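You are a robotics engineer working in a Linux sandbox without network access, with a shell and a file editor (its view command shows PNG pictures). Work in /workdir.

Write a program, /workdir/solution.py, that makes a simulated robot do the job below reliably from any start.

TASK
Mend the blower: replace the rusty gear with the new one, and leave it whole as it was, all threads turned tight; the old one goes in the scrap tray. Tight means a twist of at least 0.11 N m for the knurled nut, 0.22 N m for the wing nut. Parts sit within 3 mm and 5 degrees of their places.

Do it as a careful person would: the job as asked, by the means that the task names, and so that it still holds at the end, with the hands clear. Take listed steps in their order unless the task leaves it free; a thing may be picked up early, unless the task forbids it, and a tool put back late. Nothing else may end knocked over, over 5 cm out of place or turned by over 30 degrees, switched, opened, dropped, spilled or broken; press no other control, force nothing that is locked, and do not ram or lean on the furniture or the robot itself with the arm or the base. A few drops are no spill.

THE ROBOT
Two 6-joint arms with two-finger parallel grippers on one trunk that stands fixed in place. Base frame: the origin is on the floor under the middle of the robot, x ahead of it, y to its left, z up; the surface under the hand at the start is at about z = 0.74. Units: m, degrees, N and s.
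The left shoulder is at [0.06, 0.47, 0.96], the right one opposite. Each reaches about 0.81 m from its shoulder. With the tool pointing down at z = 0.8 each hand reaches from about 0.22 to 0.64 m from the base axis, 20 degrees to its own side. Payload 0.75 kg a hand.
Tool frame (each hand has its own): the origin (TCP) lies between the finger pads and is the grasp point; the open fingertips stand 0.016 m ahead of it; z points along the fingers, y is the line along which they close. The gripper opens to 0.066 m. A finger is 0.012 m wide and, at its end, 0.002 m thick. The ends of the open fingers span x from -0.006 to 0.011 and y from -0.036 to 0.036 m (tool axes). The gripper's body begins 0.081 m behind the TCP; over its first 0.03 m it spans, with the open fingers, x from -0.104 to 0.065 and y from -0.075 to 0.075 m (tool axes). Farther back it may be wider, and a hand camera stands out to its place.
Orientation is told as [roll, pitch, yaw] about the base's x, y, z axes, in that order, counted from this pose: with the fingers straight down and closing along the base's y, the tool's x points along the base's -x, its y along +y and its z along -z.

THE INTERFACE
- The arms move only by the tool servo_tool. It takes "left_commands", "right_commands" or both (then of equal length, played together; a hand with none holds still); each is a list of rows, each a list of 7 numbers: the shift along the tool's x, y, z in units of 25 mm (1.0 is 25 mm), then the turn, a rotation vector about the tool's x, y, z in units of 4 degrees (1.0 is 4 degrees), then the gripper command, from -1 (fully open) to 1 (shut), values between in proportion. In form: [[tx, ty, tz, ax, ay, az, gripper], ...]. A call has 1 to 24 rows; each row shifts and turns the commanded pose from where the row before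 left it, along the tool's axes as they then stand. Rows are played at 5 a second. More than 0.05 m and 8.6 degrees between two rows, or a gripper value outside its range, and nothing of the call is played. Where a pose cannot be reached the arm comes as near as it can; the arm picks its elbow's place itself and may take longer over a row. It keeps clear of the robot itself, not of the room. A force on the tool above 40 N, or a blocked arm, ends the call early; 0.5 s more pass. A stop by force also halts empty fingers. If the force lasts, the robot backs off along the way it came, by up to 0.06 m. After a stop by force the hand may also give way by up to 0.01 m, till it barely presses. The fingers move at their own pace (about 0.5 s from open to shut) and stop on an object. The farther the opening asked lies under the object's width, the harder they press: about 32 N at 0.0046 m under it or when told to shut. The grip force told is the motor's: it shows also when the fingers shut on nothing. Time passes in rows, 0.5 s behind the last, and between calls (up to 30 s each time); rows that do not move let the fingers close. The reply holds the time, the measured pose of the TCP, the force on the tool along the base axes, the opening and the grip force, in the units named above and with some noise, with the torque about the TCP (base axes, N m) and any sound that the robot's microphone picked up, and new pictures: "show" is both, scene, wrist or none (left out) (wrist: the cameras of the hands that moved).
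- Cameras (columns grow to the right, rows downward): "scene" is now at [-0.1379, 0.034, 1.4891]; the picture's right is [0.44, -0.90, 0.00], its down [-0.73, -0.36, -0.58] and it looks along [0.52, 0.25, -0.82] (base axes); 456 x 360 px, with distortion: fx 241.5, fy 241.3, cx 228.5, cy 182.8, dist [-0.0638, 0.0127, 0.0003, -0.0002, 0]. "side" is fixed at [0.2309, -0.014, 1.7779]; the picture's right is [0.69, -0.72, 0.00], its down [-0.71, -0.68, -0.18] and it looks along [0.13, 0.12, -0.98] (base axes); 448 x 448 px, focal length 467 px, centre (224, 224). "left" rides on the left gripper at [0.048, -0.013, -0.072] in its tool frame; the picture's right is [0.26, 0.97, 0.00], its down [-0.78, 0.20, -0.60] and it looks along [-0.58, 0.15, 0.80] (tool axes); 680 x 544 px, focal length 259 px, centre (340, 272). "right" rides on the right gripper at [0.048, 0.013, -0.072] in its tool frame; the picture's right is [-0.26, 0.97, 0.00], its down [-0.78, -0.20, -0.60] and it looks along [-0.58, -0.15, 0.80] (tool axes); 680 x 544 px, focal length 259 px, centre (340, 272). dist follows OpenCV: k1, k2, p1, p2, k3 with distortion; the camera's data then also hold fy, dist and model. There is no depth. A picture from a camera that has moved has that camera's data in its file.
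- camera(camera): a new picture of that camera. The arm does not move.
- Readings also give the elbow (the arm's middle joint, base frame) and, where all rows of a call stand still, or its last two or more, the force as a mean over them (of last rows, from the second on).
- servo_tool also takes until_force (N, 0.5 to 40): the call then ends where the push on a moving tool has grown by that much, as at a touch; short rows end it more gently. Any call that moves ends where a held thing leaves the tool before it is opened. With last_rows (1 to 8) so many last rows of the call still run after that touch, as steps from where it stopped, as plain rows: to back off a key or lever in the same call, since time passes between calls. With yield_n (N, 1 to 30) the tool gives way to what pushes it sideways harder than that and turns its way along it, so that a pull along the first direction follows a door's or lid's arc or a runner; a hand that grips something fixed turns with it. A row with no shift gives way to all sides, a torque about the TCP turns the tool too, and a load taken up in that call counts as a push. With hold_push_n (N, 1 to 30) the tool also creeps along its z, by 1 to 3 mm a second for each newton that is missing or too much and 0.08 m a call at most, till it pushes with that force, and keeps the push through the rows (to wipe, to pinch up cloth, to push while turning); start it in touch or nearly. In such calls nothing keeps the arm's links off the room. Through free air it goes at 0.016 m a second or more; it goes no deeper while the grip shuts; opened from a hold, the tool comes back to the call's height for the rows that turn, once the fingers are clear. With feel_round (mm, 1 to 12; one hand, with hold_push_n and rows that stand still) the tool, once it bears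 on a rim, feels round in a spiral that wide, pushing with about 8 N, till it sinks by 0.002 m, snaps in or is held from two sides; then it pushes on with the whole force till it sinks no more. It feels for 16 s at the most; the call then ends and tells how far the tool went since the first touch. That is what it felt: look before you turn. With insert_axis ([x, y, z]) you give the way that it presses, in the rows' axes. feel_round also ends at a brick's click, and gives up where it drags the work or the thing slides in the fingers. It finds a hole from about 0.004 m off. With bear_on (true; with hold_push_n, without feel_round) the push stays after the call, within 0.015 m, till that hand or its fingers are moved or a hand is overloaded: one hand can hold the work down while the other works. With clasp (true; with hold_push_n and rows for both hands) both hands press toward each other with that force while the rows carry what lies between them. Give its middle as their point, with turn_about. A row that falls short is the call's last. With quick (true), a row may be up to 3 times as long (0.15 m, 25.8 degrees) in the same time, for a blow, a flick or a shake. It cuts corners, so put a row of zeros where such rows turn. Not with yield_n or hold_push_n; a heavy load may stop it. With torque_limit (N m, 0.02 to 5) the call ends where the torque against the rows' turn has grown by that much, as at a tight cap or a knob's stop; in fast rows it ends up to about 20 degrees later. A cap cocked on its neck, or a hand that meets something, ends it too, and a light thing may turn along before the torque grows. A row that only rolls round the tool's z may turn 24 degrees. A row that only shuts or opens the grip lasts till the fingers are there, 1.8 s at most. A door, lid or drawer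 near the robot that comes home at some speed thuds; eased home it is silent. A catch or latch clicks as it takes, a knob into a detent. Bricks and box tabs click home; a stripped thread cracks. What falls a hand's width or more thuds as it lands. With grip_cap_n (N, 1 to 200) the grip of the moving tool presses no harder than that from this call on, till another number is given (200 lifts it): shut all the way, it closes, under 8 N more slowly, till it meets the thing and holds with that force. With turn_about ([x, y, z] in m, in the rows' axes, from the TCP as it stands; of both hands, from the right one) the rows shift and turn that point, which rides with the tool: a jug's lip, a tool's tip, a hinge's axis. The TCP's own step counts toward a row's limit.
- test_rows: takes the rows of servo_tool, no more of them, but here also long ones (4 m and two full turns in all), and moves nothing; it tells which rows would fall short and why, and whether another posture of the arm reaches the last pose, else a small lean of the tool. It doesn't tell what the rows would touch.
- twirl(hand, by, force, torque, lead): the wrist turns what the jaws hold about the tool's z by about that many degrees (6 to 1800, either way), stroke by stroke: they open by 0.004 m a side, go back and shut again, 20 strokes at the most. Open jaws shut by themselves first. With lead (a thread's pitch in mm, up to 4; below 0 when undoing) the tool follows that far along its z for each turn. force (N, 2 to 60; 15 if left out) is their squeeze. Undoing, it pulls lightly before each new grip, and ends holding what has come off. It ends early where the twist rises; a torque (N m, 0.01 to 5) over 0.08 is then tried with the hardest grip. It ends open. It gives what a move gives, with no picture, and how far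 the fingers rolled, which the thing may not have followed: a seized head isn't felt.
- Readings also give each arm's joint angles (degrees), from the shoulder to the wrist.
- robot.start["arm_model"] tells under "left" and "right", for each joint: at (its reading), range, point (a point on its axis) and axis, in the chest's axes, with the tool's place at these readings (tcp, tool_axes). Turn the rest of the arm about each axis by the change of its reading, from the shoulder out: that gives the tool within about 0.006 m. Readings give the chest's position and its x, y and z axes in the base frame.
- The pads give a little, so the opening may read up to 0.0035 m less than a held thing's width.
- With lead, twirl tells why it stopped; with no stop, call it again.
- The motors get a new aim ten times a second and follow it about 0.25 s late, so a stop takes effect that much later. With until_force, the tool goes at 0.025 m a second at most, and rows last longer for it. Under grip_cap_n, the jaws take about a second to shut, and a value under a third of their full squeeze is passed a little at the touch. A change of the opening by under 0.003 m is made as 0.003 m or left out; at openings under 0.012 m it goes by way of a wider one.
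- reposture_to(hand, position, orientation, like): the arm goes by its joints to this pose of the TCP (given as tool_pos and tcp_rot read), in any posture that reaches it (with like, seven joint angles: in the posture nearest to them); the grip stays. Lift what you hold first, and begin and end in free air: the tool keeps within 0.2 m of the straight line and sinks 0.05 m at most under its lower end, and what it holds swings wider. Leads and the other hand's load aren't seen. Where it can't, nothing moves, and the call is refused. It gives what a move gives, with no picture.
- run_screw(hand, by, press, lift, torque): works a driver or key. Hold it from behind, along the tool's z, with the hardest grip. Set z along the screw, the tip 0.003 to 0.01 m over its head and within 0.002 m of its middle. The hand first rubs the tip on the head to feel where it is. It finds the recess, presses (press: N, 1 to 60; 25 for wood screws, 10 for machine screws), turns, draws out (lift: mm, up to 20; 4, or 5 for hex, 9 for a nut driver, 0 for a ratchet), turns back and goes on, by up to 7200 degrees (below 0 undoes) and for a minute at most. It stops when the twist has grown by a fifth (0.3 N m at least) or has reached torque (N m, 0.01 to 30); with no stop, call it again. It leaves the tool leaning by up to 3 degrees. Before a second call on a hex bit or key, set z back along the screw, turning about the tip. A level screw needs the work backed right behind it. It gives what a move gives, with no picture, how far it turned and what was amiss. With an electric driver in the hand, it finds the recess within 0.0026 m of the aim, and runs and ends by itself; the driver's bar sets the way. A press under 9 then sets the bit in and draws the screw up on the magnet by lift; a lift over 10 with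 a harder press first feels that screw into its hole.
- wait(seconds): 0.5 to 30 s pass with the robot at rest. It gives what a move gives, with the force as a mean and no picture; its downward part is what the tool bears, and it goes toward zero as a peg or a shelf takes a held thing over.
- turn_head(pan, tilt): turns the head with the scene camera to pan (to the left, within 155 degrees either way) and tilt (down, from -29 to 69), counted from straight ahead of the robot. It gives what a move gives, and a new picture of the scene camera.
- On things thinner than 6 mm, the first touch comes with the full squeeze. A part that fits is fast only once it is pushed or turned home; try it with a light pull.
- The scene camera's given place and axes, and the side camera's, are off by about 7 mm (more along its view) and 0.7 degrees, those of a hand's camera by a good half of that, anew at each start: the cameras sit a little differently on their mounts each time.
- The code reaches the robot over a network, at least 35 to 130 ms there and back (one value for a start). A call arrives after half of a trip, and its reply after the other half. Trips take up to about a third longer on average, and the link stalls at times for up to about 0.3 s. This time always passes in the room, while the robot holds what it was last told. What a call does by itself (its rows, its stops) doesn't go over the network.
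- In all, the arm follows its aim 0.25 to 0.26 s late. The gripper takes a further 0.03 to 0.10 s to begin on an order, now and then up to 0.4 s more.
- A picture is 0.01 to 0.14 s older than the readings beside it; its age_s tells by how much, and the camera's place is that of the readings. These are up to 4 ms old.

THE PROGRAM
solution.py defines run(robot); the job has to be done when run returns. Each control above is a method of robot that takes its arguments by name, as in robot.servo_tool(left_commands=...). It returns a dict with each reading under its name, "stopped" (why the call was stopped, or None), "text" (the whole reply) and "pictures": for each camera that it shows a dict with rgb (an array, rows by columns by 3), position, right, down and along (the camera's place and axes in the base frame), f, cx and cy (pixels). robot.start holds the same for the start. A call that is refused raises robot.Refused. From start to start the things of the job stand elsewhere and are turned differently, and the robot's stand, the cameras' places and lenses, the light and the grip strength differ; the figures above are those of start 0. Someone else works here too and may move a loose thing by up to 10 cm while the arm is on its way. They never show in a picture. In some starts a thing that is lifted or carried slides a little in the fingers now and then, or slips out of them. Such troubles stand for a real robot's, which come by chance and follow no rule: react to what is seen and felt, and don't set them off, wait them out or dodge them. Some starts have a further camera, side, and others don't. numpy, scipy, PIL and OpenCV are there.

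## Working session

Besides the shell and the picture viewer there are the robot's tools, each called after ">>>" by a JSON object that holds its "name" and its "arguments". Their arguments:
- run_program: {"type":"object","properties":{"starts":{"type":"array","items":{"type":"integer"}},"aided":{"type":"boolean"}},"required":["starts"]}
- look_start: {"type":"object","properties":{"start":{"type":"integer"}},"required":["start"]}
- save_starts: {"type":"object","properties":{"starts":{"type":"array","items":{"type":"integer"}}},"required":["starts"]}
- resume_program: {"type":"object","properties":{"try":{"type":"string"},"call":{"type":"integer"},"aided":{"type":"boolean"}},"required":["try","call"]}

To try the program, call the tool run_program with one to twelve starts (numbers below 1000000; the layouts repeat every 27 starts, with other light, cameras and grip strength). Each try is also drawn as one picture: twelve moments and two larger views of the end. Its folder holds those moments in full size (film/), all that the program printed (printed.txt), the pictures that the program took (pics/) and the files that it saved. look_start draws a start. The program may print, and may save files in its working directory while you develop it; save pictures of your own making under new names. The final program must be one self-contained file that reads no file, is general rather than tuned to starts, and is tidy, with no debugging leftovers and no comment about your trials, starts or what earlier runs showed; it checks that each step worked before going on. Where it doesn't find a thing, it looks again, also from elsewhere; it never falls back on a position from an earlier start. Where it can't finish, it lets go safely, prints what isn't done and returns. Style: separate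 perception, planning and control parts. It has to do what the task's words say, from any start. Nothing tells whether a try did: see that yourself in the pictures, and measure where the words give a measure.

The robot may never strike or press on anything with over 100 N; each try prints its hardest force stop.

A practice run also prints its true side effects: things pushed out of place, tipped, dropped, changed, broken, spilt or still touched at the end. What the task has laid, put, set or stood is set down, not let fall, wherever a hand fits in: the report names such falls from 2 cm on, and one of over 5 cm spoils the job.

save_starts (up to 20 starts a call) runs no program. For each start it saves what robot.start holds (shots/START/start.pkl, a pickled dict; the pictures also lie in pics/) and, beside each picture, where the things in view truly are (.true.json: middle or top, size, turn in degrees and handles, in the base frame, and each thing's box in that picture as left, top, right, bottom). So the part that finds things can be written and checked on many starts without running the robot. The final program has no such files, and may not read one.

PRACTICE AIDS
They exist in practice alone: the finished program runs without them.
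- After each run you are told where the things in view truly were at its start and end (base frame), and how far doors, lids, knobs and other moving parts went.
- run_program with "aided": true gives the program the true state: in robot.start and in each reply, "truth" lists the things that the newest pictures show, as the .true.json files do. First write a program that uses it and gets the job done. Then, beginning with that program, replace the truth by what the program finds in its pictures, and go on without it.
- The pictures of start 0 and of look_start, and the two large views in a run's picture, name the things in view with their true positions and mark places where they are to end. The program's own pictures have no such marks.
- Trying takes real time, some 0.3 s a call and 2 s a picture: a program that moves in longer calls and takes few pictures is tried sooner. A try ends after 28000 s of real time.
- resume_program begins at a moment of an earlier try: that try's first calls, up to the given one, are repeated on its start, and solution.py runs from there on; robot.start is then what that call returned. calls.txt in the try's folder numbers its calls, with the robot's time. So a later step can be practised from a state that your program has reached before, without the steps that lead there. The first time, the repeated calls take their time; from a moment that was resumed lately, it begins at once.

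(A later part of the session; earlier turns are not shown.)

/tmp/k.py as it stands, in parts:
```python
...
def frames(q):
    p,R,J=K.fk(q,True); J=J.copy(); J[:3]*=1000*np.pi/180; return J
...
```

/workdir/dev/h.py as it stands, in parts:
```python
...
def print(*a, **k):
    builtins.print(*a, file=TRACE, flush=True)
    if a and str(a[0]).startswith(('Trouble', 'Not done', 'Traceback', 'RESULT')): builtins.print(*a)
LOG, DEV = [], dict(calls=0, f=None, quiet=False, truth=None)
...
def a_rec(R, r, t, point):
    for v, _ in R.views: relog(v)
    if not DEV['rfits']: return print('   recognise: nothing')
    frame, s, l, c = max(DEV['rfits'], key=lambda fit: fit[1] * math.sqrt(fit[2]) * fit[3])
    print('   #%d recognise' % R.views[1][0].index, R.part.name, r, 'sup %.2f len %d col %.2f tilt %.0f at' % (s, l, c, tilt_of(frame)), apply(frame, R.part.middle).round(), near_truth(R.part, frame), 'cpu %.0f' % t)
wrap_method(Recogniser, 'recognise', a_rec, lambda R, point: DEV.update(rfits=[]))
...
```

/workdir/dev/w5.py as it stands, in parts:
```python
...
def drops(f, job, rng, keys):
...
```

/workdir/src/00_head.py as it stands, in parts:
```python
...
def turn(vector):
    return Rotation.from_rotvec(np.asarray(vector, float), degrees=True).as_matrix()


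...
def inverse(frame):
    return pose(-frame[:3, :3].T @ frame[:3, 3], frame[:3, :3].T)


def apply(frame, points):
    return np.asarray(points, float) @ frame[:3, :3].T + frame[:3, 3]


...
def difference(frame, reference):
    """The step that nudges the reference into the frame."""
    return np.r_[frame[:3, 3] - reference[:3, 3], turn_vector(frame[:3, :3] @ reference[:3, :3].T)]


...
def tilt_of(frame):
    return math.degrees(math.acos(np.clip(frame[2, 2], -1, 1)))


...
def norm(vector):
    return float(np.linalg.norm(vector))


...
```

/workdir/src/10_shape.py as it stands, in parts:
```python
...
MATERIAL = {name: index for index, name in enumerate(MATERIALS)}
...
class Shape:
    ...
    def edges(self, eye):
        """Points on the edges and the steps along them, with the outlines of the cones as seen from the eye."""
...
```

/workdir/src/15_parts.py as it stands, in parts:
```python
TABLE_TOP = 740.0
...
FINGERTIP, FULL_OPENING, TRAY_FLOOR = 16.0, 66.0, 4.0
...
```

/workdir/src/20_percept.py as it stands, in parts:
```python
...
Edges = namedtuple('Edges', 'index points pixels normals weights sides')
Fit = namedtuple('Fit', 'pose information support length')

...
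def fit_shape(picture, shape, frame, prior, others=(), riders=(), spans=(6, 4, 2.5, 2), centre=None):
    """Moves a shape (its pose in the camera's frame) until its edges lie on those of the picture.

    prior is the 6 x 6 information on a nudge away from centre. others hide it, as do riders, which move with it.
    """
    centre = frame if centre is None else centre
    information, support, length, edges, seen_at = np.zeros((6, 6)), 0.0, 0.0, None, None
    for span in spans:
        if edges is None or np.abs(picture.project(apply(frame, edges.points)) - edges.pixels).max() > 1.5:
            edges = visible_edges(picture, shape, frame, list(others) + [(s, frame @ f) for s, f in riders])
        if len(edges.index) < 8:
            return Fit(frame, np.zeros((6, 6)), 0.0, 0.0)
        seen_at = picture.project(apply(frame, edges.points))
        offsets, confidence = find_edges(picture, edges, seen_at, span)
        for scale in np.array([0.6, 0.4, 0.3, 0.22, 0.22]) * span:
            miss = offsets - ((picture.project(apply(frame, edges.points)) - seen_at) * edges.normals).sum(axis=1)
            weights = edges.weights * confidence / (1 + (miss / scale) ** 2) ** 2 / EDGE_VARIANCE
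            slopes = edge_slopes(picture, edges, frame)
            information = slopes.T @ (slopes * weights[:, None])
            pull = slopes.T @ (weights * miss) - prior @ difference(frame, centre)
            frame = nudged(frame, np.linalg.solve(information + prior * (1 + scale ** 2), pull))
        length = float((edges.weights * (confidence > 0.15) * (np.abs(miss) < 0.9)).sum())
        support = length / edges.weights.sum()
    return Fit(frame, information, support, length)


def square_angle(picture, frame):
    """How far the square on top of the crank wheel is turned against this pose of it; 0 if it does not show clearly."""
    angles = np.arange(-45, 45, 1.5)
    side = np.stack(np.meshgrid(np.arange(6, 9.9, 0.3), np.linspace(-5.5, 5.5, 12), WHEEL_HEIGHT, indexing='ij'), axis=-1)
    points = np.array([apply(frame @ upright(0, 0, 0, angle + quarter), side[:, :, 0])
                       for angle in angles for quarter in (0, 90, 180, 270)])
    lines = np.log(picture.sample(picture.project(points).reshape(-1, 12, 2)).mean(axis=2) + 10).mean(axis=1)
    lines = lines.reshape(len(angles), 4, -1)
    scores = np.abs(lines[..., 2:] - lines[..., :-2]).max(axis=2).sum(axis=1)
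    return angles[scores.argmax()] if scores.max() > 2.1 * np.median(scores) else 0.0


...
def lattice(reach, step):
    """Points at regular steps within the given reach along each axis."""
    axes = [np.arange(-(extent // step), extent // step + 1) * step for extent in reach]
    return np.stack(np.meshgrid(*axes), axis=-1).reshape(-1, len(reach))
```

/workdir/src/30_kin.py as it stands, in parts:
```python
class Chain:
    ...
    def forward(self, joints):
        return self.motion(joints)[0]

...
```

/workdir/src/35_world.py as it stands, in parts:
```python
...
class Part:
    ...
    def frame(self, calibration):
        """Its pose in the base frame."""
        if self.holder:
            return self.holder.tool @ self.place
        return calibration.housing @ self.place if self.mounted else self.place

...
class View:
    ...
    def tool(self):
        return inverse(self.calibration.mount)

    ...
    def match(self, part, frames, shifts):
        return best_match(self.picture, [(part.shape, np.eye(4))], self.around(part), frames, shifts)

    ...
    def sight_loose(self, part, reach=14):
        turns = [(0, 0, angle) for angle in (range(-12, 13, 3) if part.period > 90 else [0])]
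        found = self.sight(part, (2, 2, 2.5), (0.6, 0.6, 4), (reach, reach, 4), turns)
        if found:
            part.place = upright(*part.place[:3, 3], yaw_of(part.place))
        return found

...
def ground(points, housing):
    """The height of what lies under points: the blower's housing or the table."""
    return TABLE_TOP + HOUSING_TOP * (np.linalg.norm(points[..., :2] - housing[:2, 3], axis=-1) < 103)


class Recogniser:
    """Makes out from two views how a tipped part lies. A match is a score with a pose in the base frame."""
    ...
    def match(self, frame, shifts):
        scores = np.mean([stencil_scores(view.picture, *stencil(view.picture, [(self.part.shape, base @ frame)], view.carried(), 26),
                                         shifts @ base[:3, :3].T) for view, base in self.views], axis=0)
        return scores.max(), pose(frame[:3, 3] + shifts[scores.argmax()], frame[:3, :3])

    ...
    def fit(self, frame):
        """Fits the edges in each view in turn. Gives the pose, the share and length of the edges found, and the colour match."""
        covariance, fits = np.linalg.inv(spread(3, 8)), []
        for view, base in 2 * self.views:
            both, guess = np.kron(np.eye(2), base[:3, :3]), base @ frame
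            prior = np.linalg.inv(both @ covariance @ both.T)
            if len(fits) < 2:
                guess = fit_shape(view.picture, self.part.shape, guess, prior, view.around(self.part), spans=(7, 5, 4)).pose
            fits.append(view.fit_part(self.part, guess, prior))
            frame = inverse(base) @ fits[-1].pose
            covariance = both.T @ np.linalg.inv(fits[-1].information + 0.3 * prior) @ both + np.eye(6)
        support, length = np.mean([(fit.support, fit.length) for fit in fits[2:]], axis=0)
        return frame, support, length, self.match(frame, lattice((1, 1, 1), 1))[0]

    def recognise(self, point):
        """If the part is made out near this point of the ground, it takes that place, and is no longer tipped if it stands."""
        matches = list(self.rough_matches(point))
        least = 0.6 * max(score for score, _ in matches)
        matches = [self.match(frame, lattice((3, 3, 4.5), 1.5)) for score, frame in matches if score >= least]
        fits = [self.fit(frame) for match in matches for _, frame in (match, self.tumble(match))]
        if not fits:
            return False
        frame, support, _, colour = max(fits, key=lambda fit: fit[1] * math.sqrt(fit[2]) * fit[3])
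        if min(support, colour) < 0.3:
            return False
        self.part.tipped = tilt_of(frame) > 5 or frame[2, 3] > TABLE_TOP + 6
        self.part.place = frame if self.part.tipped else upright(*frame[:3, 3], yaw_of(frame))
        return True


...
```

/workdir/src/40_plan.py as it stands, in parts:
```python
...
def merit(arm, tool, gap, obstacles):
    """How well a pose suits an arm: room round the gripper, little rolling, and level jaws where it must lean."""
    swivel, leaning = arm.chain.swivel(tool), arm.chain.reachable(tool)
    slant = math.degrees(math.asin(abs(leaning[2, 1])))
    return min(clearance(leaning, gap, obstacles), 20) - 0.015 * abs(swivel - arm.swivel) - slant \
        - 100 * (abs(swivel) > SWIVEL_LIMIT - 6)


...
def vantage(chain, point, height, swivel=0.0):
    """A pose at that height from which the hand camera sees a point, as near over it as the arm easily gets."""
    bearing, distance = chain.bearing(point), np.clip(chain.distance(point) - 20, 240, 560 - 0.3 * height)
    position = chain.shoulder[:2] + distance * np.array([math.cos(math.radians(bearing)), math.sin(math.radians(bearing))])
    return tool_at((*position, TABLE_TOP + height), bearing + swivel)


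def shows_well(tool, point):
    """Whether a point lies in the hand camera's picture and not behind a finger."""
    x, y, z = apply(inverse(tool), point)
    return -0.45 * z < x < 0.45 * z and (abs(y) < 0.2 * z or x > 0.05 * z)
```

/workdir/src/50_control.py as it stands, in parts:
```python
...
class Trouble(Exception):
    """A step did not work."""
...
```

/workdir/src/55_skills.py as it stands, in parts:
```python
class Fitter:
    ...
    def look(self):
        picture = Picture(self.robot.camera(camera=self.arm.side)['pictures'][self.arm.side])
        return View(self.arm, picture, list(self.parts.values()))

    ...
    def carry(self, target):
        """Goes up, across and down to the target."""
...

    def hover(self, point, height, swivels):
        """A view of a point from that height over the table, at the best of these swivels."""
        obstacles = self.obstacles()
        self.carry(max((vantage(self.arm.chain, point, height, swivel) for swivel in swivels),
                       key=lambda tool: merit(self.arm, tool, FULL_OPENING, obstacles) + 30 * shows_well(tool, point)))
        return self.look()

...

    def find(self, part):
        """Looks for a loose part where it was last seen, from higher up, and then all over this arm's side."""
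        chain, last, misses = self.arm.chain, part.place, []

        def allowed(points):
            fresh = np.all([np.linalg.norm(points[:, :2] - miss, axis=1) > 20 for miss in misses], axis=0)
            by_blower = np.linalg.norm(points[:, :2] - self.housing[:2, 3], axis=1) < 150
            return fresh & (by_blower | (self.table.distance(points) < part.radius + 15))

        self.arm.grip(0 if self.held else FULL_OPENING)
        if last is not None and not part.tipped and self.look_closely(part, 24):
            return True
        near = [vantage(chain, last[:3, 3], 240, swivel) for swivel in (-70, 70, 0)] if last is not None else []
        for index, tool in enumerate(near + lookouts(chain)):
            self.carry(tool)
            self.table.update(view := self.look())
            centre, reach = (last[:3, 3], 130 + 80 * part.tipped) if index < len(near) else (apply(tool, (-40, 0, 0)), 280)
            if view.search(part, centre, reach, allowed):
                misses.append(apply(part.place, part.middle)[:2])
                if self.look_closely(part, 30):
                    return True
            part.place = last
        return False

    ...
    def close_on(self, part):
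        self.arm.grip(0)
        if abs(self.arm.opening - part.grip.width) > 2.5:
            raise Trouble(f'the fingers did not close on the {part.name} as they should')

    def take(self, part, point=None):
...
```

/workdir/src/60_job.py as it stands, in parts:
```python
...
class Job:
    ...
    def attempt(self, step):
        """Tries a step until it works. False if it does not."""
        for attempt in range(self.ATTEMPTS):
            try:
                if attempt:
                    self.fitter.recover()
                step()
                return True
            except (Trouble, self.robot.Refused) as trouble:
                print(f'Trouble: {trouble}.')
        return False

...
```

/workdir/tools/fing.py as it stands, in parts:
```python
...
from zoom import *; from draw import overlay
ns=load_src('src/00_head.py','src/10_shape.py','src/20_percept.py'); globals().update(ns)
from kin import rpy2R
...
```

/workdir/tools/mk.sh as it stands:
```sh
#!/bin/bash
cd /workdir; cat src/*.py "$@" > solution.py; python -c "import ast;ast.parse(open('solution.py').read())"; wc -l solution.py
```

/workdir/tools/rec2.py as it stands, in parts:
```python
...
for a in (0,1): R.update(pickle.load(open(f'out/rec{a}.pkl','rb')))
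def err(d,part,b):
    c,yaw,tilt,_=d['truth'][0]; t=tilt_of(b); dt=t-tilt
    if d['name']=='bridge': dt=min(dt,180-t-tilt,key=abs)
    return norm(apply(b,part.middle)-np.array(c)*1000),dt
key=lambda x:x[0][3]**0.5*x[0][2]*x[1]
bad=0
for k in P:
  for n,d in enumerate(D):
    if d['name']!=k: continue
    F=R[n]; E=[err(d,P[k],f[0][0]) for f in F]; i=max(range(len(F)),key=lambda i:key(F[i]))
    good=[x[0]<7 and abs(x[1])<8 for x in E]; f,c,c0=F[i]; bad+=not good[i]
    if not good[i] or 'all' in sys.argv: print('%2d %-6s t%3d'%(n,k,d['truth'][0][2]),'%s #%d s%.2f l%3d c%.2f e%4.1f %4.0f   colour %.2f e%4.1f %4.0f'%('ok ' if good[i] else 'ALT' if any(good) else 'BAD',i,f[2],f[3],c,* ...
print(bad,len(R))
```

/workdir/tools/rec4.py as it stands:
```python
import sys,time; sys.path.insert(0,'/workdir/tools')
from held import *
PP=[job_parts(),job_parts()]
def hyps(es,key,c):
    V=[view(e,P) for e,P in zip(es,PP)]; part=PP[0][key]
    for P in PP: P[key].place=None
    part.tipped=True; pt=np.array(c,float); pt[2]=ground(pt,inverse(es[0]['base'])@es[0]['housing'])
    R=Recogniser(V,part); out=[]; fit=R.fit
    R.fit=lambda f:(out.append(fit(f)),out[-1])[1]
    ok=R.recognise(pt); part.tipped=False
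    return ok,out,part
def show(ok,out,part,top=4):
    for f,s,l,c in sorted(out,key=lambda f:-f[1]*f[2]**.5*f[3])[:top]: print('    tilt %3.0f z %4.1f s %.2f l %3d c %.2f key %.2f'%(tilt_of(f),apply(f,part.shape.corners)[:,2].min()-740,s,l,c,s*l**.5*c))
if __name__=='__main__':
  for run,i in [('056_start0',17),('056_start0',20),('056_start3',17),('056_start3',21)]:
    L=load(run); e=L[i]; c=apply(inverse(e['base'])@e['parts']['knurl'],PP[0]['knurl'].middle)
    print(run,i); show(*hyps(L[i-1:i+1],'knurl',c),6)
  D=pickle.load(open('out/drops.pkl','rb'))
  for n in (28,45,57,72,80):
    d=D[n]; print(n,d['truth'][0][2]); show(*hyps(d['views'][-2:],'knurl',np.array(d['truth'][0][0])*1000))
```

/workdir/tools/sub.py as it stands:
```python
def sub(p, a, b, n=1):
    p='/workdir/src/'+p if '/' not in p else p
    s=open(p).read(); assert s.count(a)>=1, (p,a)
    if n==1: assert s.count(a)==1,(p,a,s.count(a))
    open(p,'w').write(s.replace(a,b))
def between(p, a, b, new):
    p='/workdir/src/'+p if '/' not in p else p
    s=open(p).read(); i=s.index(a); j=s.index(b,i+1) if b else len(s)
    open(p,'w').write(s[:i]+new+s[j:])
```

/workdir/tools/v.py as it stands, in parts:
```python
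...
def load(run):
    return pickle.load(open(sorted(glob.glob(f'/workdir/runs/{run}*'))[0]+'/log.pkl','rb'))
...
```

```bash
cd /workdir; cat > /tmp/e.py <<'E'
from sub import *
sub('20_percept.py', "Fit = namedtuple('Fit', 'pose information support length')", """
# A fitted pose with its information, the share and the length of the edges that were found, and that share for holes alone.
Fit = namedtuple('Fit', 'pose information support length holes')""")
sub('20_percept.py', "    information, support, length, edges, seen_at = np.zeros((6, 6)), 0.0, 0.0, None, None\n", "    edges = None\n")
sub('20_percept.py', "return Fit(frame, np.zeros((6, 6)), 0.0, 0.0)", "return Fit(frame, np.zeros((6, 6)), 0.0, 0.0, 0.0)")
between('20_percept.py', "        length = float((edges.weights * (confidence", "def square_angle", '''    found = edges.weights * (confidence > 0.15) * (np.abs(miss) < 0.9)
    at_hole = (edges.sides == MATERIAL['hole']).any(axis=1)
    return Fit(frame, information, found.sum() / edges.weights.sum(), found.sum(),
               (found[at_hole].sum() + 3) / (edges.weights[at_hole].sum() + 3))


''')
between('35_world.py', "        support, length = np.mean([(fit.support", "    def recognise(", '''        support, length, holes = np.mean([(fit.support, fit.length, fit.holes) for fit in fits[2:]], axis=0)
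        colour = self.match(frame, lattice((1, 1, 1), 1))[0]
        return support * math.sqrt(length) * colour * (1 + holes), frame, min(support, colour) > 0.3

''')
sub('35_world.py', '''"""Fits the edges in each view in turn. Gives the pose, the share and length of the edges found, and the colour match."""''', '''"""Fits the edges in each view in turn. Gives a score, the pose, and whether both edges and colours bear it out."""''')
between('35_world.py', "        if not fits:\n", "        self.part.place = frame if", '''        _, frame, good = max(fits, key=lambda fit: fit[0], default=(0, None, False))
        if not good:
            return False
        self.part.tipped = tilt_of(frame) > 10 or frame[2, 3] > TABLE_TOP + 6
''')
H='/workdir/dev/h.py'
sub(H, "frame, s, l, c = max(DEV['rfits'], key=lambda fit: fit[1] * math.sqrt(fit[2]) * fit[3])", "s, frame, good = max(DEV['rfits'], key=lambda fit: fit[0])")
sub(H, "'sup %.2f len %d col %.2f tilt %.0f at' % (s, l, c, tilt_of(frame))", "'score %.1f tilt %.0f at' % (s, tilt_of(frame))")
between('/workdir/tools/rec4.py', "def show(", None, '''def err(d,part,b):
    c,yaw,tilt,_=d['truth'][0]; t=tilt_of(b); dt=t-tilt
    if d['name']=='bridge': dt=min(dt,180-t-tilt,key=abs)
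    return norm(apply(b,part.middle)-np.array(c)*1000),dt
if __name__=='__main__':
  a,b=map(int,sys.argv[1:3])
  for run,i in [('056_start0',17),('056_start0',20),('056_start3',17),('056_start3',21)][a::b]:
    L=load(run); e=L[i]; c=apply(inverse(e['base'])@e['parts']['knurl'],PP[0]['knurl'].middle)
    ok,out,part=hyps(L[i-1:i+1],'knurl',c); print(run,i,['%.0f:%.1f'%(tilt_of(f),s) for s,f,g in sorted(out,key=lambda x:-x[0])[:3]],flush=True)
  D=pickle.load(open('out/drops.pkl','rb'))
  for n in list(range(len(D)))[a::b]:
    d=D[n]; c=np.array(d['truth'][0][0])*1000; ok,out,part=hyps(d['views'][-2:],d['name'],c+np.r_[np.random.default_rng(n).uniform(-5,5,2),0]); out.sort(key=lambda x:-x[0])
    E=[err(d,part,f) for s,f,g in out]; good=[x[0]<7 and abs(x[1])<9 for x in E]
    wrong=max([s for (s,f,g),x in zip(out,E) if abs(x[1])>30],default=0)
    if not(good[0] and ok) or wrong>0.85*out[0][0]: print(n,d['name'],d['truth'][0][2],ok,'ok' if good[0] else 'ALT' if any(good) else 'BAD','e%.1f %.0f score %.1f wrong %.1f'%(*E[0],out[0][0],wrong),flush=True)
''')
E
PYTHONPATH=tools python /tmp/e.py; (timeout 560 python tools/rec4.py 0 2 > out/s0.txt 2>&1 & timeout 560 python tools/rec4.py 1 2 > out/s1.txt 2>&1; wait); cat out/s0.txt out/s1.txt
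```

```text
056_start0 17 ['5:12.9', '5:12.5', '172:8.7']
056_start3 17 ['6:9.1', '15:8.3', '167:6.5']
056_start0 20 ['6:11.5', '12:10.5', '43:8.6']
056_start3 21 ['9:8.9', '5:8.5', '53:7.7']
21 knurl 10 True ok e1.0 -8 score 5.5 wrong 5.1
31 crank 87 True BAD e7.2 -0 score 15.1 wrong 0.0
59 outer 87 True BAD e7.9 16 score 5.3 wrong 2.1
63 new 180 True ALT e28.0 -178 score 6.2 wrong 6.2
```

```bash
cd /workdir; cat > /tmp/e.py <<'E'
from sub import *
between('55_skills.py', "    def hover(self", "    def find(self", '''    def hover(self, point, heights, swivels):
        """A view of a point from the best of these heights over the table and swivels."""
        arm, obstacles = self.arm, self.obstacles()
        self.carry(max((vantage(arm.chain, point, height, swivel) for height in heights for swivel in swivels),
                       key=lambda tool: merit(arm, tool, FULL_OPENING, obstacles) + 30 * shows_well(tool, point) - tool[2, 3] / 12))
        return self.look()

    def look_closely(self, part, reach):
        """Hovers over a loose part's place; true if it is seen there. A tipped one is looked at from two sides."""
        if not part.tipped:
            heights = (130, 170, 215) if part.grip else (190, 215)
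            return self.hover(part.place[:3, 3], heights, range(-150, 151, 30)).sight_loose(part, reach)
        point = apply(part.place, part.middle)
        point[2] = ground(point, self.housing)
        views = [self.hover(point, (135, 175, 215), swivels) for swivels in ((-50, -80, -110), (50, 80, 110))]
        return Recogniser(views, part).recognise(point)

''')
sub('55_skills.py', '''> 2.5:
            raise Trouble(f'the fingers did not close''', '''> 2.5:
            part.tipped = not part.mounted
            raise Trouble(f'the fingers did not close''')
sub('60_job.py', "except (Trouble, self.robot.Refused) as trouble:", "except (Trouble, self.robot.Refused, np.linalg.LinAlgError) as trouble:")
E
PYTHONPATH=tools python /tmp/e.py; cat > /tmp/a.py <<'E'
import pickle,numpy as np
np.set_printoptions(precision=1,suppress=True,linewidth=200)
P=pickle.load(open('runs/056_start0/plays.pkl','rb'))
for p in P:
    if 108<=p['call']<=113: print(p['call'],p['by'][-4:],p['aim0'],p['aims'][-1],len(p['aims']))
E
python /tmp/a.py; sed -n 110,114p runs/056_start0/calls.txt | cut -c1-900
```

```text
109 ['hover', 'carry', 'travel', 'a_play'] [ 18.4  24.2  74.7  -3.7  81.1 -79.8] [18.5 23.2 75.  -3.7 80.9 50.5] 19
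111 ['pinch', 'close_in', 'grip', 'a_play'] [18.5 23.2 75.  -3.7 80.9 50.5] [18.5 23.2 75.  -3.7 80.9 50.5] 2
113 ['recover', 'grip', 'a_play'] [18.5 23.2 75.  -3.7 80.9 50.5] [18.5 23.2 75.  -3.7 80.9 50.5] 2
110 168.8 s camera
111 175.1 s servo_tool
112 176.2 s servo_tool
113 177.4 s servo_tool
114 181.4 s servo_tool
```

```bash
cd /workdir; cat > /tmp/e.py <<'E'
from sub import *
between('50_control.py', "        start, end = self.chain.forward(first), self.chain.forward(aim)", "        count = max(1, math.ceil(max(norm(end", '''        change = aim - first
        start, *_, end = frames = [self.chain.forward(first + share * change) for share in np.linspace(0, 1, 7)]
        swing = 6 * max(norm(difference(*pair)[3:]) for pair in zip(frames, frames[1:]))
''')
E
PYTHONPATH=tools python /tmp/e.py; tools/mk.sh dev/h.py dev/w5.py
```

```text
2440 solution.py
```

>>> {"name": "run_program", "arguments": {"starts": [0,1,2,3,5,7], "aided": true}}

```text
start 0: the program ran to its end; ended at 1402 s after 745 calls; force stops 0; side effects: none; picture: runs/057_start0/film.png
truly, at the start (base frame, m): blower housing middle [0.465, 0.196, 0.81], turned -62.0 degrees; new gear middle [0.31, 0.41, 0.757], turned -65.0 degrees; crank wheel middle [0.437, 0.249, 0.836], turned -62.0 degrees; gear bridge middle [0.452, 0.221, 0.83], turned -62.0 degrees; crank middle [0.404, 0.231, 0.886], turned -152.0 degrees; knurled nut middle [0.437, 0.249, 0.879], turned -62.0 degrees; wing nut middle [0.416, 0.29, 0.846], turned -62.0 degrees; wing nut middle [0.489, 0.152, 0.846], turned -62.0 degrees; rusty gear middle [0.456, 0.213, 0.808], turned -62.0 degrees; tray top [0.334, -0.068, 0.744], turned -80.0 degrees; scrap tray middle [0.334, -0.068, 0.754],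 turned -80.0 degrees
truly, at the end (base frame, m): blower housing middle [0.465, 0.196, 0.81], turned -62.0 degrees; new gear middle [0.31, 0.41, 0.757], turned -65.0 degrees; crank wheel middle [0.437, 0.249, 0.836], turned -62.0 degrees; gear bridge middle [0.452, 0.221, 0.83], turned -62.0 degrees; crank middle [0.555, 0.394, 0.769], turned 29.0 degrees; knurled nut middle [0.374, 0.458, 0.748], turned -106.0 degrees; wing nut middle [0.46, 0.457, 0.752], turned 57.0 degrees; wing nut middle [0.523, 0.172, 0.797], turned -98.0 degrees; rusty gear middle [0.456, 0.213, 0.808], turned -62.0 degrees; tray top [0.334, -0.068, 0.744], turned -80.0 degrees
Trouble: the knurled nut slipped out of the fingers.
RESULT knurl True pinches 1  t 94 true: off [-3.  8. -1.] tilt 0
Trouble: the crank slipped out of the fingers.
RESULT crank True pinches 0  t 23 true: off [-1. 11. -1.] tilt 0
Trouble: the inner wing nut slipped out of the fingers.
RESULT inner True pinches 1  t 207 true: off [-2.  9. -1.] tilt 0
Trouble: the outer wing nut slipped out of the fingers.
Trouble: the outer wing nut was not found.
RESULT outer not got

start 1: the program ran to its end; ended at 1467 s after 1058 calls; force stops 0; side effects: fb wheel was dropped, not set down; fb bridge was dropped, not set down; fb crank was dropped, not set down; fb knob was dropped, not set down; fb gear old was dropped, not set down; picture: runs/057_start1/film.png
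truly, at the start (base frame, m): blower housing middle [0.413, 0.098, 0.81], turned -98.0 degrees; new gear middle [0.458, 0.306, 0.757], turned 156.0 degrees; crank wheel middle [0.421, 0.157, 0.836], turned -98.0 degrees; gear bridge middle [0.417, 0.125, 0.83], turned -98.0 degrees; crank middle [0.383, 0.162, 0.886], turned 172.0 degrees; knurled nut middle [0.421, 0.157, 0.879], turned -98.0 degrees; wing nut middle [0.428, 0.203, 0.846], turned -98.0 degrees; wing nut middle [0.405, 0.048, 0.846], turned -98.0 degrees; rusty gear middle [0.415, 0.117, 0.808], turned -98.0 degrees; tray top [0.433, -0.192, 0.744], turned -66.0 degrees; scrap tray middle [0.433, -0.192, 0.754], turned -66.0 degrees
truly, at the end (base frame, m): blower housing middle [0.412, 0.098, 0.81], turned -98.0 degrees; new gear middle [0.505, 0.579, 0.757], turned 155.0 degrees; crank wheel middle [0.482, 0.452, 0.774], turned -75.0 degrees; gear bridge middle [0.508, 0.301, 0.744], turned -112.0 degrees; crank middle [0.382, 0.371, 0.769], turned -85.0 degrees; knurled nut middle [0.39, 0.249, 0.748], turned 96.0 degrees; wing nut middle [0.36, 0.239, 0.752], turned -38.0 degrees; wing nut middle [0.45, 0.396, 0.752], turned -87.0 degrees; rusty gear middle [0.382, 0.503, 0.757], turned -100.0 degrees; tray top [0.433, -0.192, 0.744], turned -66.0 degrees; scrap tray middle [0.433, -0.192, 0.754], turned -66.0 degrees
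Trouble: the knurled nut slipped out of the fingers.
RESULT knurl True pinches 0  t 26 true: off [-9. -1. -2.] tilt 0
Trouble: the crank slipped out of the fingers.
Trouble: the hand did not get down to the crank.
Trouble: the hand did not get down to the crank.
RESULT crank True pinches 3  t 348 true: off [-8.  0.  1.] tilt 0
Trouble: the inner wing nut slipped out of the fingers.
RESULT inner True pinches 0  t 27 true: off [-9. -2. -1.] tilt 0
Trouble: the outer wing nut slipped out of the fingers.
RESULT outer True pinches 0  t 27 true: off [-8. -1. -1.] tilt 0
Trouble: the gear bridge slipped out of the fingers.
RESULT bridge True pinches 0  t 24 true: off [-10.  -1.  -0.] tilt 180
Trouble: the crank wheel slipped out of the fingers.
RESULT wheel True pinches 1  t 129 true: off [-9. -1. -2.] tilt 0
Trouble: the rusty gear slipped out of the fingers.
RESULT rusty True pinches 1  t 96 true: off [-10.  -1.  -2.] tilt 0
Trouble: the new gear slipped out of the fingers.
RESULT new True pinches 1  t 100 true: off [-9. -1. -2.] tilt 0

start 2: the program ran to its end; ended at 656 s after 454 calls; force stops 0; side effects: fb nut is still touched; picture: runs/057_start2/film.png
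truly, at the start (base frame, m): blower housing middle [0.433, 0.096, 0.81], turned -91.0 degrees; new gear middle [0.287, 0.276, 0.757], turned -43.0 degrees; crank wheel middle [0.433, 0.156, 0.836], turned -91.0 degrees; gear bridge middle [0.433, 0.124, 0.83], turned -91.0 degrees; crank middle [0.395, 0.156, 0.886], turned 179.0 degrees; knurled nut middle [0.433, 0.156, 0.879], turned -91.0 degrees; wing nut middle [0.434, 0.202, 0.846], turned -91.0 degrees; wing nut middle [0.432, 0.046, 0.846], turned -91.0 degrees; rusty gear middle [0.433, 0.115, 0.808], turned -91.0 degrees; tray top [0.359, -0.24, 0.744], turned -87.0 degrees; scrap tray middle [0.359, -0.24, 0.754], turned -87.0 degrees
truly, at the end (base frame, m): blower housing middle [0.436, 0.093, 0.81], turned -88.0 degrees; new gear middle [0.287, 0.276, 0.757], turned -43.0 degrees; crank wheel middle [0.434, 0.153, 0.836], turned -88.0 degrees; gear bridge middle [0.435, 0.121, 0.83], turned -88.0 degrees; crank middle [0.38, 0.376, 0.769], turned -25.0 degrees; knurled nut middle [0.427, 0.291, 0.748], turned 118.0 degrees; wing nut middle [0.43, 0.204, 0.861], turned -27.0 degrees; wing nut middle [0.438, 0.043, 0.846], turned -87.0 degrees; rusty gear middle [0.435, 0.113, 0.808], turned -88.0 degrees; tray top [0.359, -0.24, 0.744], turned -87.0 degrees; blower leaflet middle [0.777, 0.02, 0.873], turned -101.0 degrees; scrap tray middle [0.359, -0.24, 0.754], turned -87.0 degrees
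Trouble: the knurled nut slipped out of the fingers.
RESULT knurl True pinches 0  t 26 true: off [-3.  2. -0.] tilt 0
Trouble: the crank slipped out of the fingers.
RESULT crank True pinches 3  t 245 true: off [-2.  2.  1.] tilt 0
Trouble: the left arm was stopped on its way.
Trouble: the inner wing nut slipped out of the fingers.
Trouble: the inner wing nut slipped out of the fingers.
RESULT inner not got

start 3: the program ran to its end; ended at 1984 s after 1240 calls; force stops 0; side effects: fb wheel was dropped, not set down; fb gear new was dropped, not set down; fb gear old was dropped, not set down; fb bridge was dropped, not set down; fb crank was dropped, not set down; fb knob was dropped, not set down; picture: runs/057_start3/film.png
truly, at the start (base frame, m): blower housing middle [0.407, 0.087, 0.81], turned -84.0 degrees; new gear middle [0.577, 0.101, 0.757], turned 12.0 degrees; crank wheel middle [0.401, 0.146, 0.836], turned -84.0 degrees; gear bridge middle [0.404, 0.115, 0.83], turned -84.0 degrees; crank middle [0.363, 0.142, 0.886], turned -174.0 degrees; knurled nut middle [0.401, 0.146, 0.879], turned -84.0 degrees; wing nut middle [0.396, 0.192, 0.846], turned -84.0 degrees; wing nut middle [0.412, 0.037, 0.846], turned -84.0 degrees; rusty gear middle [0.405, 0.106, 0.808], turned -84.0 degrees; tray top [0.363, -0.248, 0.744], turned -99.0 degrees; scrap tray middle [0.363, -0.248, 0.754], turned -99.0 degrees
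truly, at the end (base frame, m): blower housing middle [0.407, 0.087, 0.81], turned -84.0 degrees; new gear middle [0.418, 0.234, 0.757], turned 60.0 degrees; crank wheel middle [0.35, 0.426, 0.774], turned -62.0 degrees; gear bridge middle [0.52, 0.448, 0.744], turned -34.0 degrees; crank middle [0.511, 0.313, 0.769], turned 119.0 degrees; knurled nut middle [0.396, 0.286, 0.748], turned -127.0 degrees; wing nut middle [0.348, 0.351, 0.752], turned -21.0 degrees; wing nut middle [0.494, 0.412, 0.747], turned 24.0 degrees; rusty gear middle [0.373, 0.544, 0.757], turned -74.0 degrees; tray top [0.363, -0.248, 0.744], turned -99.0 degrees; scrap tray middle [0.363, -0.248, 0.754], turned -99.0 degrees; blower leaflet middle [0.798, 0.155, 0.873], turned -85.0 degrees
Trouble: the knurled nut slipped out of the fingers.
Trouble: the knurled nut is not where it was.
Trouble: the knurled nut is not where it was.
RESULT knurl True pinches 5  t 332 true: off [-3.  2. -2.] tilt 0
Trouble: the crank slipped out of the fingers.
RESULT crank True pinches 2  t 169 true: off [-2.  2.  0.] tilt 0
Trouble: the inner wing nut slipped out of the fingers.
Trouble: the hand did not get down to the inner wing nut.
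RESULT inner True pinches 3  t 264 true: off [-2.  1. -1.] tilt 0
Trouble: the outer wing nut slipped out of the fingers.
RESULT outer True pinches 1  t 103 true: off [-3.  2. -1.] tilt 0
Trouble: the gear bridge slipped out of the fingers.
Trouble: the gear bridge has slid in the fingers.
RESULT bridge True pinches 2  t 215 true: off [-5.  3. -1.] tilt 0
Trouble: the crank wheel slipped out of the fingers.
RESULT wheel True pinches 0  t 19 true: off [-5.  2. -0.] tilt 0
Trouble: the rusty gear slipped out of the fingers.
RESULT rusty True pinches 1  t 87 true: off [-5.  3. -2.] tilt 0
Trouble: the new gear slipped out of the fingers.
RESULT new True pinches 0  t 22 true: off [-4.  4. -1.] tilt 0

start 5: the program ran to its end; ended at 3463 s after 1573 calls; force stops 0; side effects: fb knob on the floor; fb gear old was dropped, not set down; fb bridge was dropped, not set down; fb wheel was dropped, not set down; fb crank was dropped, not set down; fb knob was dropped, not set down; picture: runs/057_start5/film.png
truly, at the start (base frame, m): blower housing middle [0.458, 0.094, 0.81], turned -86.0 degrees; new gear middle [0.49, 0.281, 0.757], turned 122.0 degrees; crank wheel middle [0.454, 0.154, 0.836], turned -86.0 degrees; gear bridge middle [0.456, 0.122, 0.83], turned -86.0 degrees; crank middle [0.416, 0.151, 0.886], turned -176.0 degrees; knurled nut middle [0.454, 0.154, 0.879], turned -86.0 degrees; wing nut middle [0.451, 0.2, 0.846], turned -86.0 degrees; wing nut middle [0.461, 0.044, 0.846], turned -86.0 degrees; rusty gear middle [0.457, 0.113, 0.808], turned -86.0 degrees; tray top [0.524, -0.208, 0.744], turned -116.0 degrees; scrap tray middle [0.524, -0.208, 0.754], turned -116.0 degrees; blower leaflet middle [0.739, 0.205, 0.873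], turned -105.0 degrees
truly, at the end (base frame, m): blower housing middle [0.458, 0.094, 0.81], turned -86.0 degrees; new gear middle [0.595, 0.245, 0.757], turned 119.0 degrees; crank wheel middle [0.476, 0.338, 0.774], turned -50.0 degrees; gear bridge middle [0.392, 0.382, 0.744], turned -92.0 degrees; crank middle [0.381, 0.21, 0.769], turned -136.0 degrees; knurled nut middle [-0.416, 0.321, 0.015], turned 125.0 degrees; wing nut middle [0.324, 0.232, 0.752], turned -92.0 degrees; wing nut middle [0.401, 0.222, 0.767], turned -44.0 degrees; rusty gear middle [0.499, 0.533, 0.757], turned 66.0 degrees; tray top [0.524, -0.208, 0.744], turned -116.0 degrees; blower leaflet middle [0.739, 0.205, 0.873], turned -105.0 degrees
Trouble: the knurled nut slipped out of the fingers.
Trouble: the knurled nut was not found.
Trouble: the knurled nut is not where it was.
Trouble: the knurled nut lies where the fingers cannot take it.
Trouble: the knurled nut lies where the fingers cannot take it.
RESULT knurl False pinches 1  t 271 true: off [-893.   57. -725.] tilt 90
Trouble: the crank slipped out of the fingers.
RESULT crank True pinches 0  t 23 true: off [2. 4. 1.] tilt 0
Trouble: the inner wing nut slipped out of the fingers.
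RESULT inner True pinches 0  t 27 true: off [3. 2. 0.] tilt 0
Trouble: the outer wing nut slipped out of the fingers.
Trouble: the outer wing nut was not found.
Trouble: the outer wing nut was not found.
Trouble: the outer wing nut was not found.
Trouble: the outer wing nut was not found.
RESULT outer False pinches 0  t 1993 true: off [ 25. -16.  15.] tilt 30
Trouble: the gear bridge slipped out of the fingers.
RESULT bridge True pinches 0  t 22 true: off [1. 4. 0.] tilt 0
Trouble: the crank wheel slipped out of the fingers.
RESULT wheel True pinches 0  t 19 true: off [-1.  9. -1.] tilt 8
Trouble: the rusty gear slipped out of the fingers.
Trouble: the rusty gear is not where it was.
Trouble: the rusty gear is not where it was.
Trouble: the rusty gear is not where it was.
Trouble: the left arm was stopped on its way.
RESULT rusty False pinches 5  t 258 true: off [ 0.  3. 66.] tilt 75
Trouble: the rusty gear slipped out of the fingers.
Trouble: the new gear slipped out of the fingers.
Trouble: the new gear is not where it was.
RESULT new True pinches 1  t 94 true: off [ 2.  5. -2.] tilt 0

start 7: the program ran to its end; ended at 696 s after 496 calls; force stops 0; side effects: none; picture: runs/057_start7/film.png
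truly, at the start (base frame, m): blower housing middle [0.44, 0.034, 0.81], turned -95.0 degrees; new gear middle [0.49, 0.247, 0.757], turned -107.0 degrees; crank wheel middle [0.445, 0.094, 0.836], turned -95.0 degrees; gear bridge middle [0.443, 0.062, 0.83], turned -95.0 degrees; crank middle [0.408, 0.098, 0.886], turned 175.0 degrees; knurled nut middle [0.445, 0.094, 0.879], turned -95.0 degrees; wing nut middle [0.449, 0.14, 0.846], turned -95.0 degrees; wing nut middle [0.436, -0.015, 0.846], turned -95.0 degrees; rusty gear middle [0.442, 0.054, 0.808], turned -95.0 degrees; tray top [0.476, -0.242, 0.744], turned -79.0 degrees; scrap tray middle [0.476, -0.242, 0.754], turned -79.0 degrees; blower leaflet middle [0.708, 0.156, 0.873], turned -81.0 degrees
truly, at the end (base frame, m): blower housing middle [0.429, 0.025, 0.81], turned -73.0 degrees; new gear middle [0.49, 0.247, 0.757], turned -107.0 degrees; crank wheel middle [0.411, 0.082, 0.836], turned -73.0 degrees; gear bridge middle [0.421, 0.052, 0.83], turned -73.0 degrees; crank middle [0.347, 0.23, 0.769], turned 151.0 degrees; knurled nut middle [0.273, 0.288, 0.748], turned 109.0 degrees; wing nut middle [0.365, 0.32, 0.752], turned -58.0 degrees; wing nut middle [0.395, -0.023, 0.797], turned 129.0 degrees; rusty gear middle [0.423, 0.044, 0.808], turned -74.0 degrees; tray top [0.476, -0.242, 0.744], turned -79.0 degrees; scrap tray middle [0.476, -0.242, 0.754], turned -79.0 degrees; blower leaflet middle [0.708, 0.156, 0.873], turned -81.0 degrees
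Trouble: the knurled nut slipped out of the fingers.
RESULT knurl True pinches 0  t 26 true: off [ 1.  2. -3.] tilt 0
Trouble: the crank slipped out of the fingers.
RESULT crank True pinches 0  t 22 true: off [3. 1. 0.] tilt 0
Trouble: the inner wing nut slipped out of the fingers.
RESULT inner True pinches 0  t 28 true: off [ 5.  1. -2.] tilt 0
Trouble: the outer wing nut slipped out of the fingers.
Trouble: the outer wing nut is not on its thread.
RESULT outer not got
```

```bash
cd /workdir; ls; wc -l src/*; cat tools/mk.sh; cat tools/tr.sh; cat dev/full.py; cat dev/w5.py
```

```text
dev
old
out
pics
runs
shots
solution.py
src
start0
tools
   108 src/00_head.py
   131 src/10_shape.py
   133 src/15_parts.py
   254 src/20_percept.py
   158 src/30_kin.py
   334 src/35_world.py
   215 src/40_plan.py
   218 src/50_control.py
   463 src/55_skills.py
   142 src/57_nuts.py
   101 src/60_job.py
  2257 total
#!/bin/bash
cd /workdir; cat src/*.py "$@" > solution.py; python -c "import ast;ast.parse(open('solution.py').read())"; wc -l solution.py
#!/bin/bash
# troubles of runs
for d in /workdir/runs/$1*; do echo "== $(basename $d)"; grep -nE "Trouble|REJECTED|^   \[[0-9]+\]|Not done|Traceback|Error|search|doubt (3|15|50)|survey" $d/trace.txt | grep -vE "torque grew by|it sank and bears" | cut -c1-${2:-190} | awk '{k=$0; gsub(/[0-9.\-]+/,"",k); if(k!=p) print; p=k}' | head -${3:-30}; done
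@guarded
def run(robot):
    f = make(robot); job = DEV['job']
    job.ATTEMPTS = 3
    job.run()
def drop(f, part, rng, goal):
    A = f.arm; f.go_up(); f.look().sight_held(part)
    above = goal @ inverse(part.place); above = raised(above, f.cruise() - above[2, 3]); s = rng.uniform(0.3, 0.95)
    here = A.tool; target = tool_at(here[:3, 3] + s * (above[:3, 3] - here[:3, 3]), heading_of(here))
    axis = np.r_[ring(1, 1, start=rng.uniform(0, 360))[0], 0] * rng.uniform(0, 20)
    A.travel(nudged(target, np.r_[0, 0, 0, axis]))
    A.gap = FULL_OPENING; d = unit(above[:3, 3] - here[:3, 3]) * 40
    try: A.travel(nudged(A.tool, np.r_[d[:2], 0, 0, 0, 0]))
    except Trouble: pass
    A.grip(FULL_OPENING); A.grip(0)
def drops(f, job, rng, keys):
    for key in keys:
        part = f.parts[key]; t0 = f.robot.last['time_s']
        def get():
            f.use(job.arm_for(part))
            if part.mounted:
                f.unscrew(part) if part.tight else f.take_off(part)
                goal = choose_parking(f.arm, f.arm, part, f.table, f.obstacles())
            else:
                f.fetch(part, f.arm); goal = f.arm.calibration.housing @ part.seat
            drop(f, part, rng, goal)
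        job.ATTEMPTS = 2
        if not job.attempt(get): print('RESULT', key, 'not got'); return
        print('DROP', key); save(f, 'd_' + key); n0 = len(f.pinches_tried); t0 = f.robot.last['time_s']
        job.ATTEMPTS = 4
        ok = job.attempt(f.recover)
        print('RESULT', key, ok, 'pinches', len(f.pinches_tried) - n0, 'mounted' * part.mounted, 't %.0f' % (f.robot.last['time_s'] - t0), near_truth(part, f.frame(part)))
        if not ok:
            f.fallen = None; job.attempt(f.recover); f.fallen = None
        if part.mounted and key != 'new': job.attempt(partial(job.strip, part))
        flush()
@guarded
def run(robot):
    f = make(robot); job = DEV['job']; job.ATTEMPTS = 3
    rng = np.random.default_rng(int(abs(robot.start['left_tool_pos'][0]) * 1e5 + abs(robot.start['right_tool_pos'][1]) * 1e4))
    job.attempt(job.steps[0][1])
    drops(f, job, rng, ('knurl', 'crank', 'inner', 'outer', 'bridge', 'wheel', 'rusty', 'new'))
```

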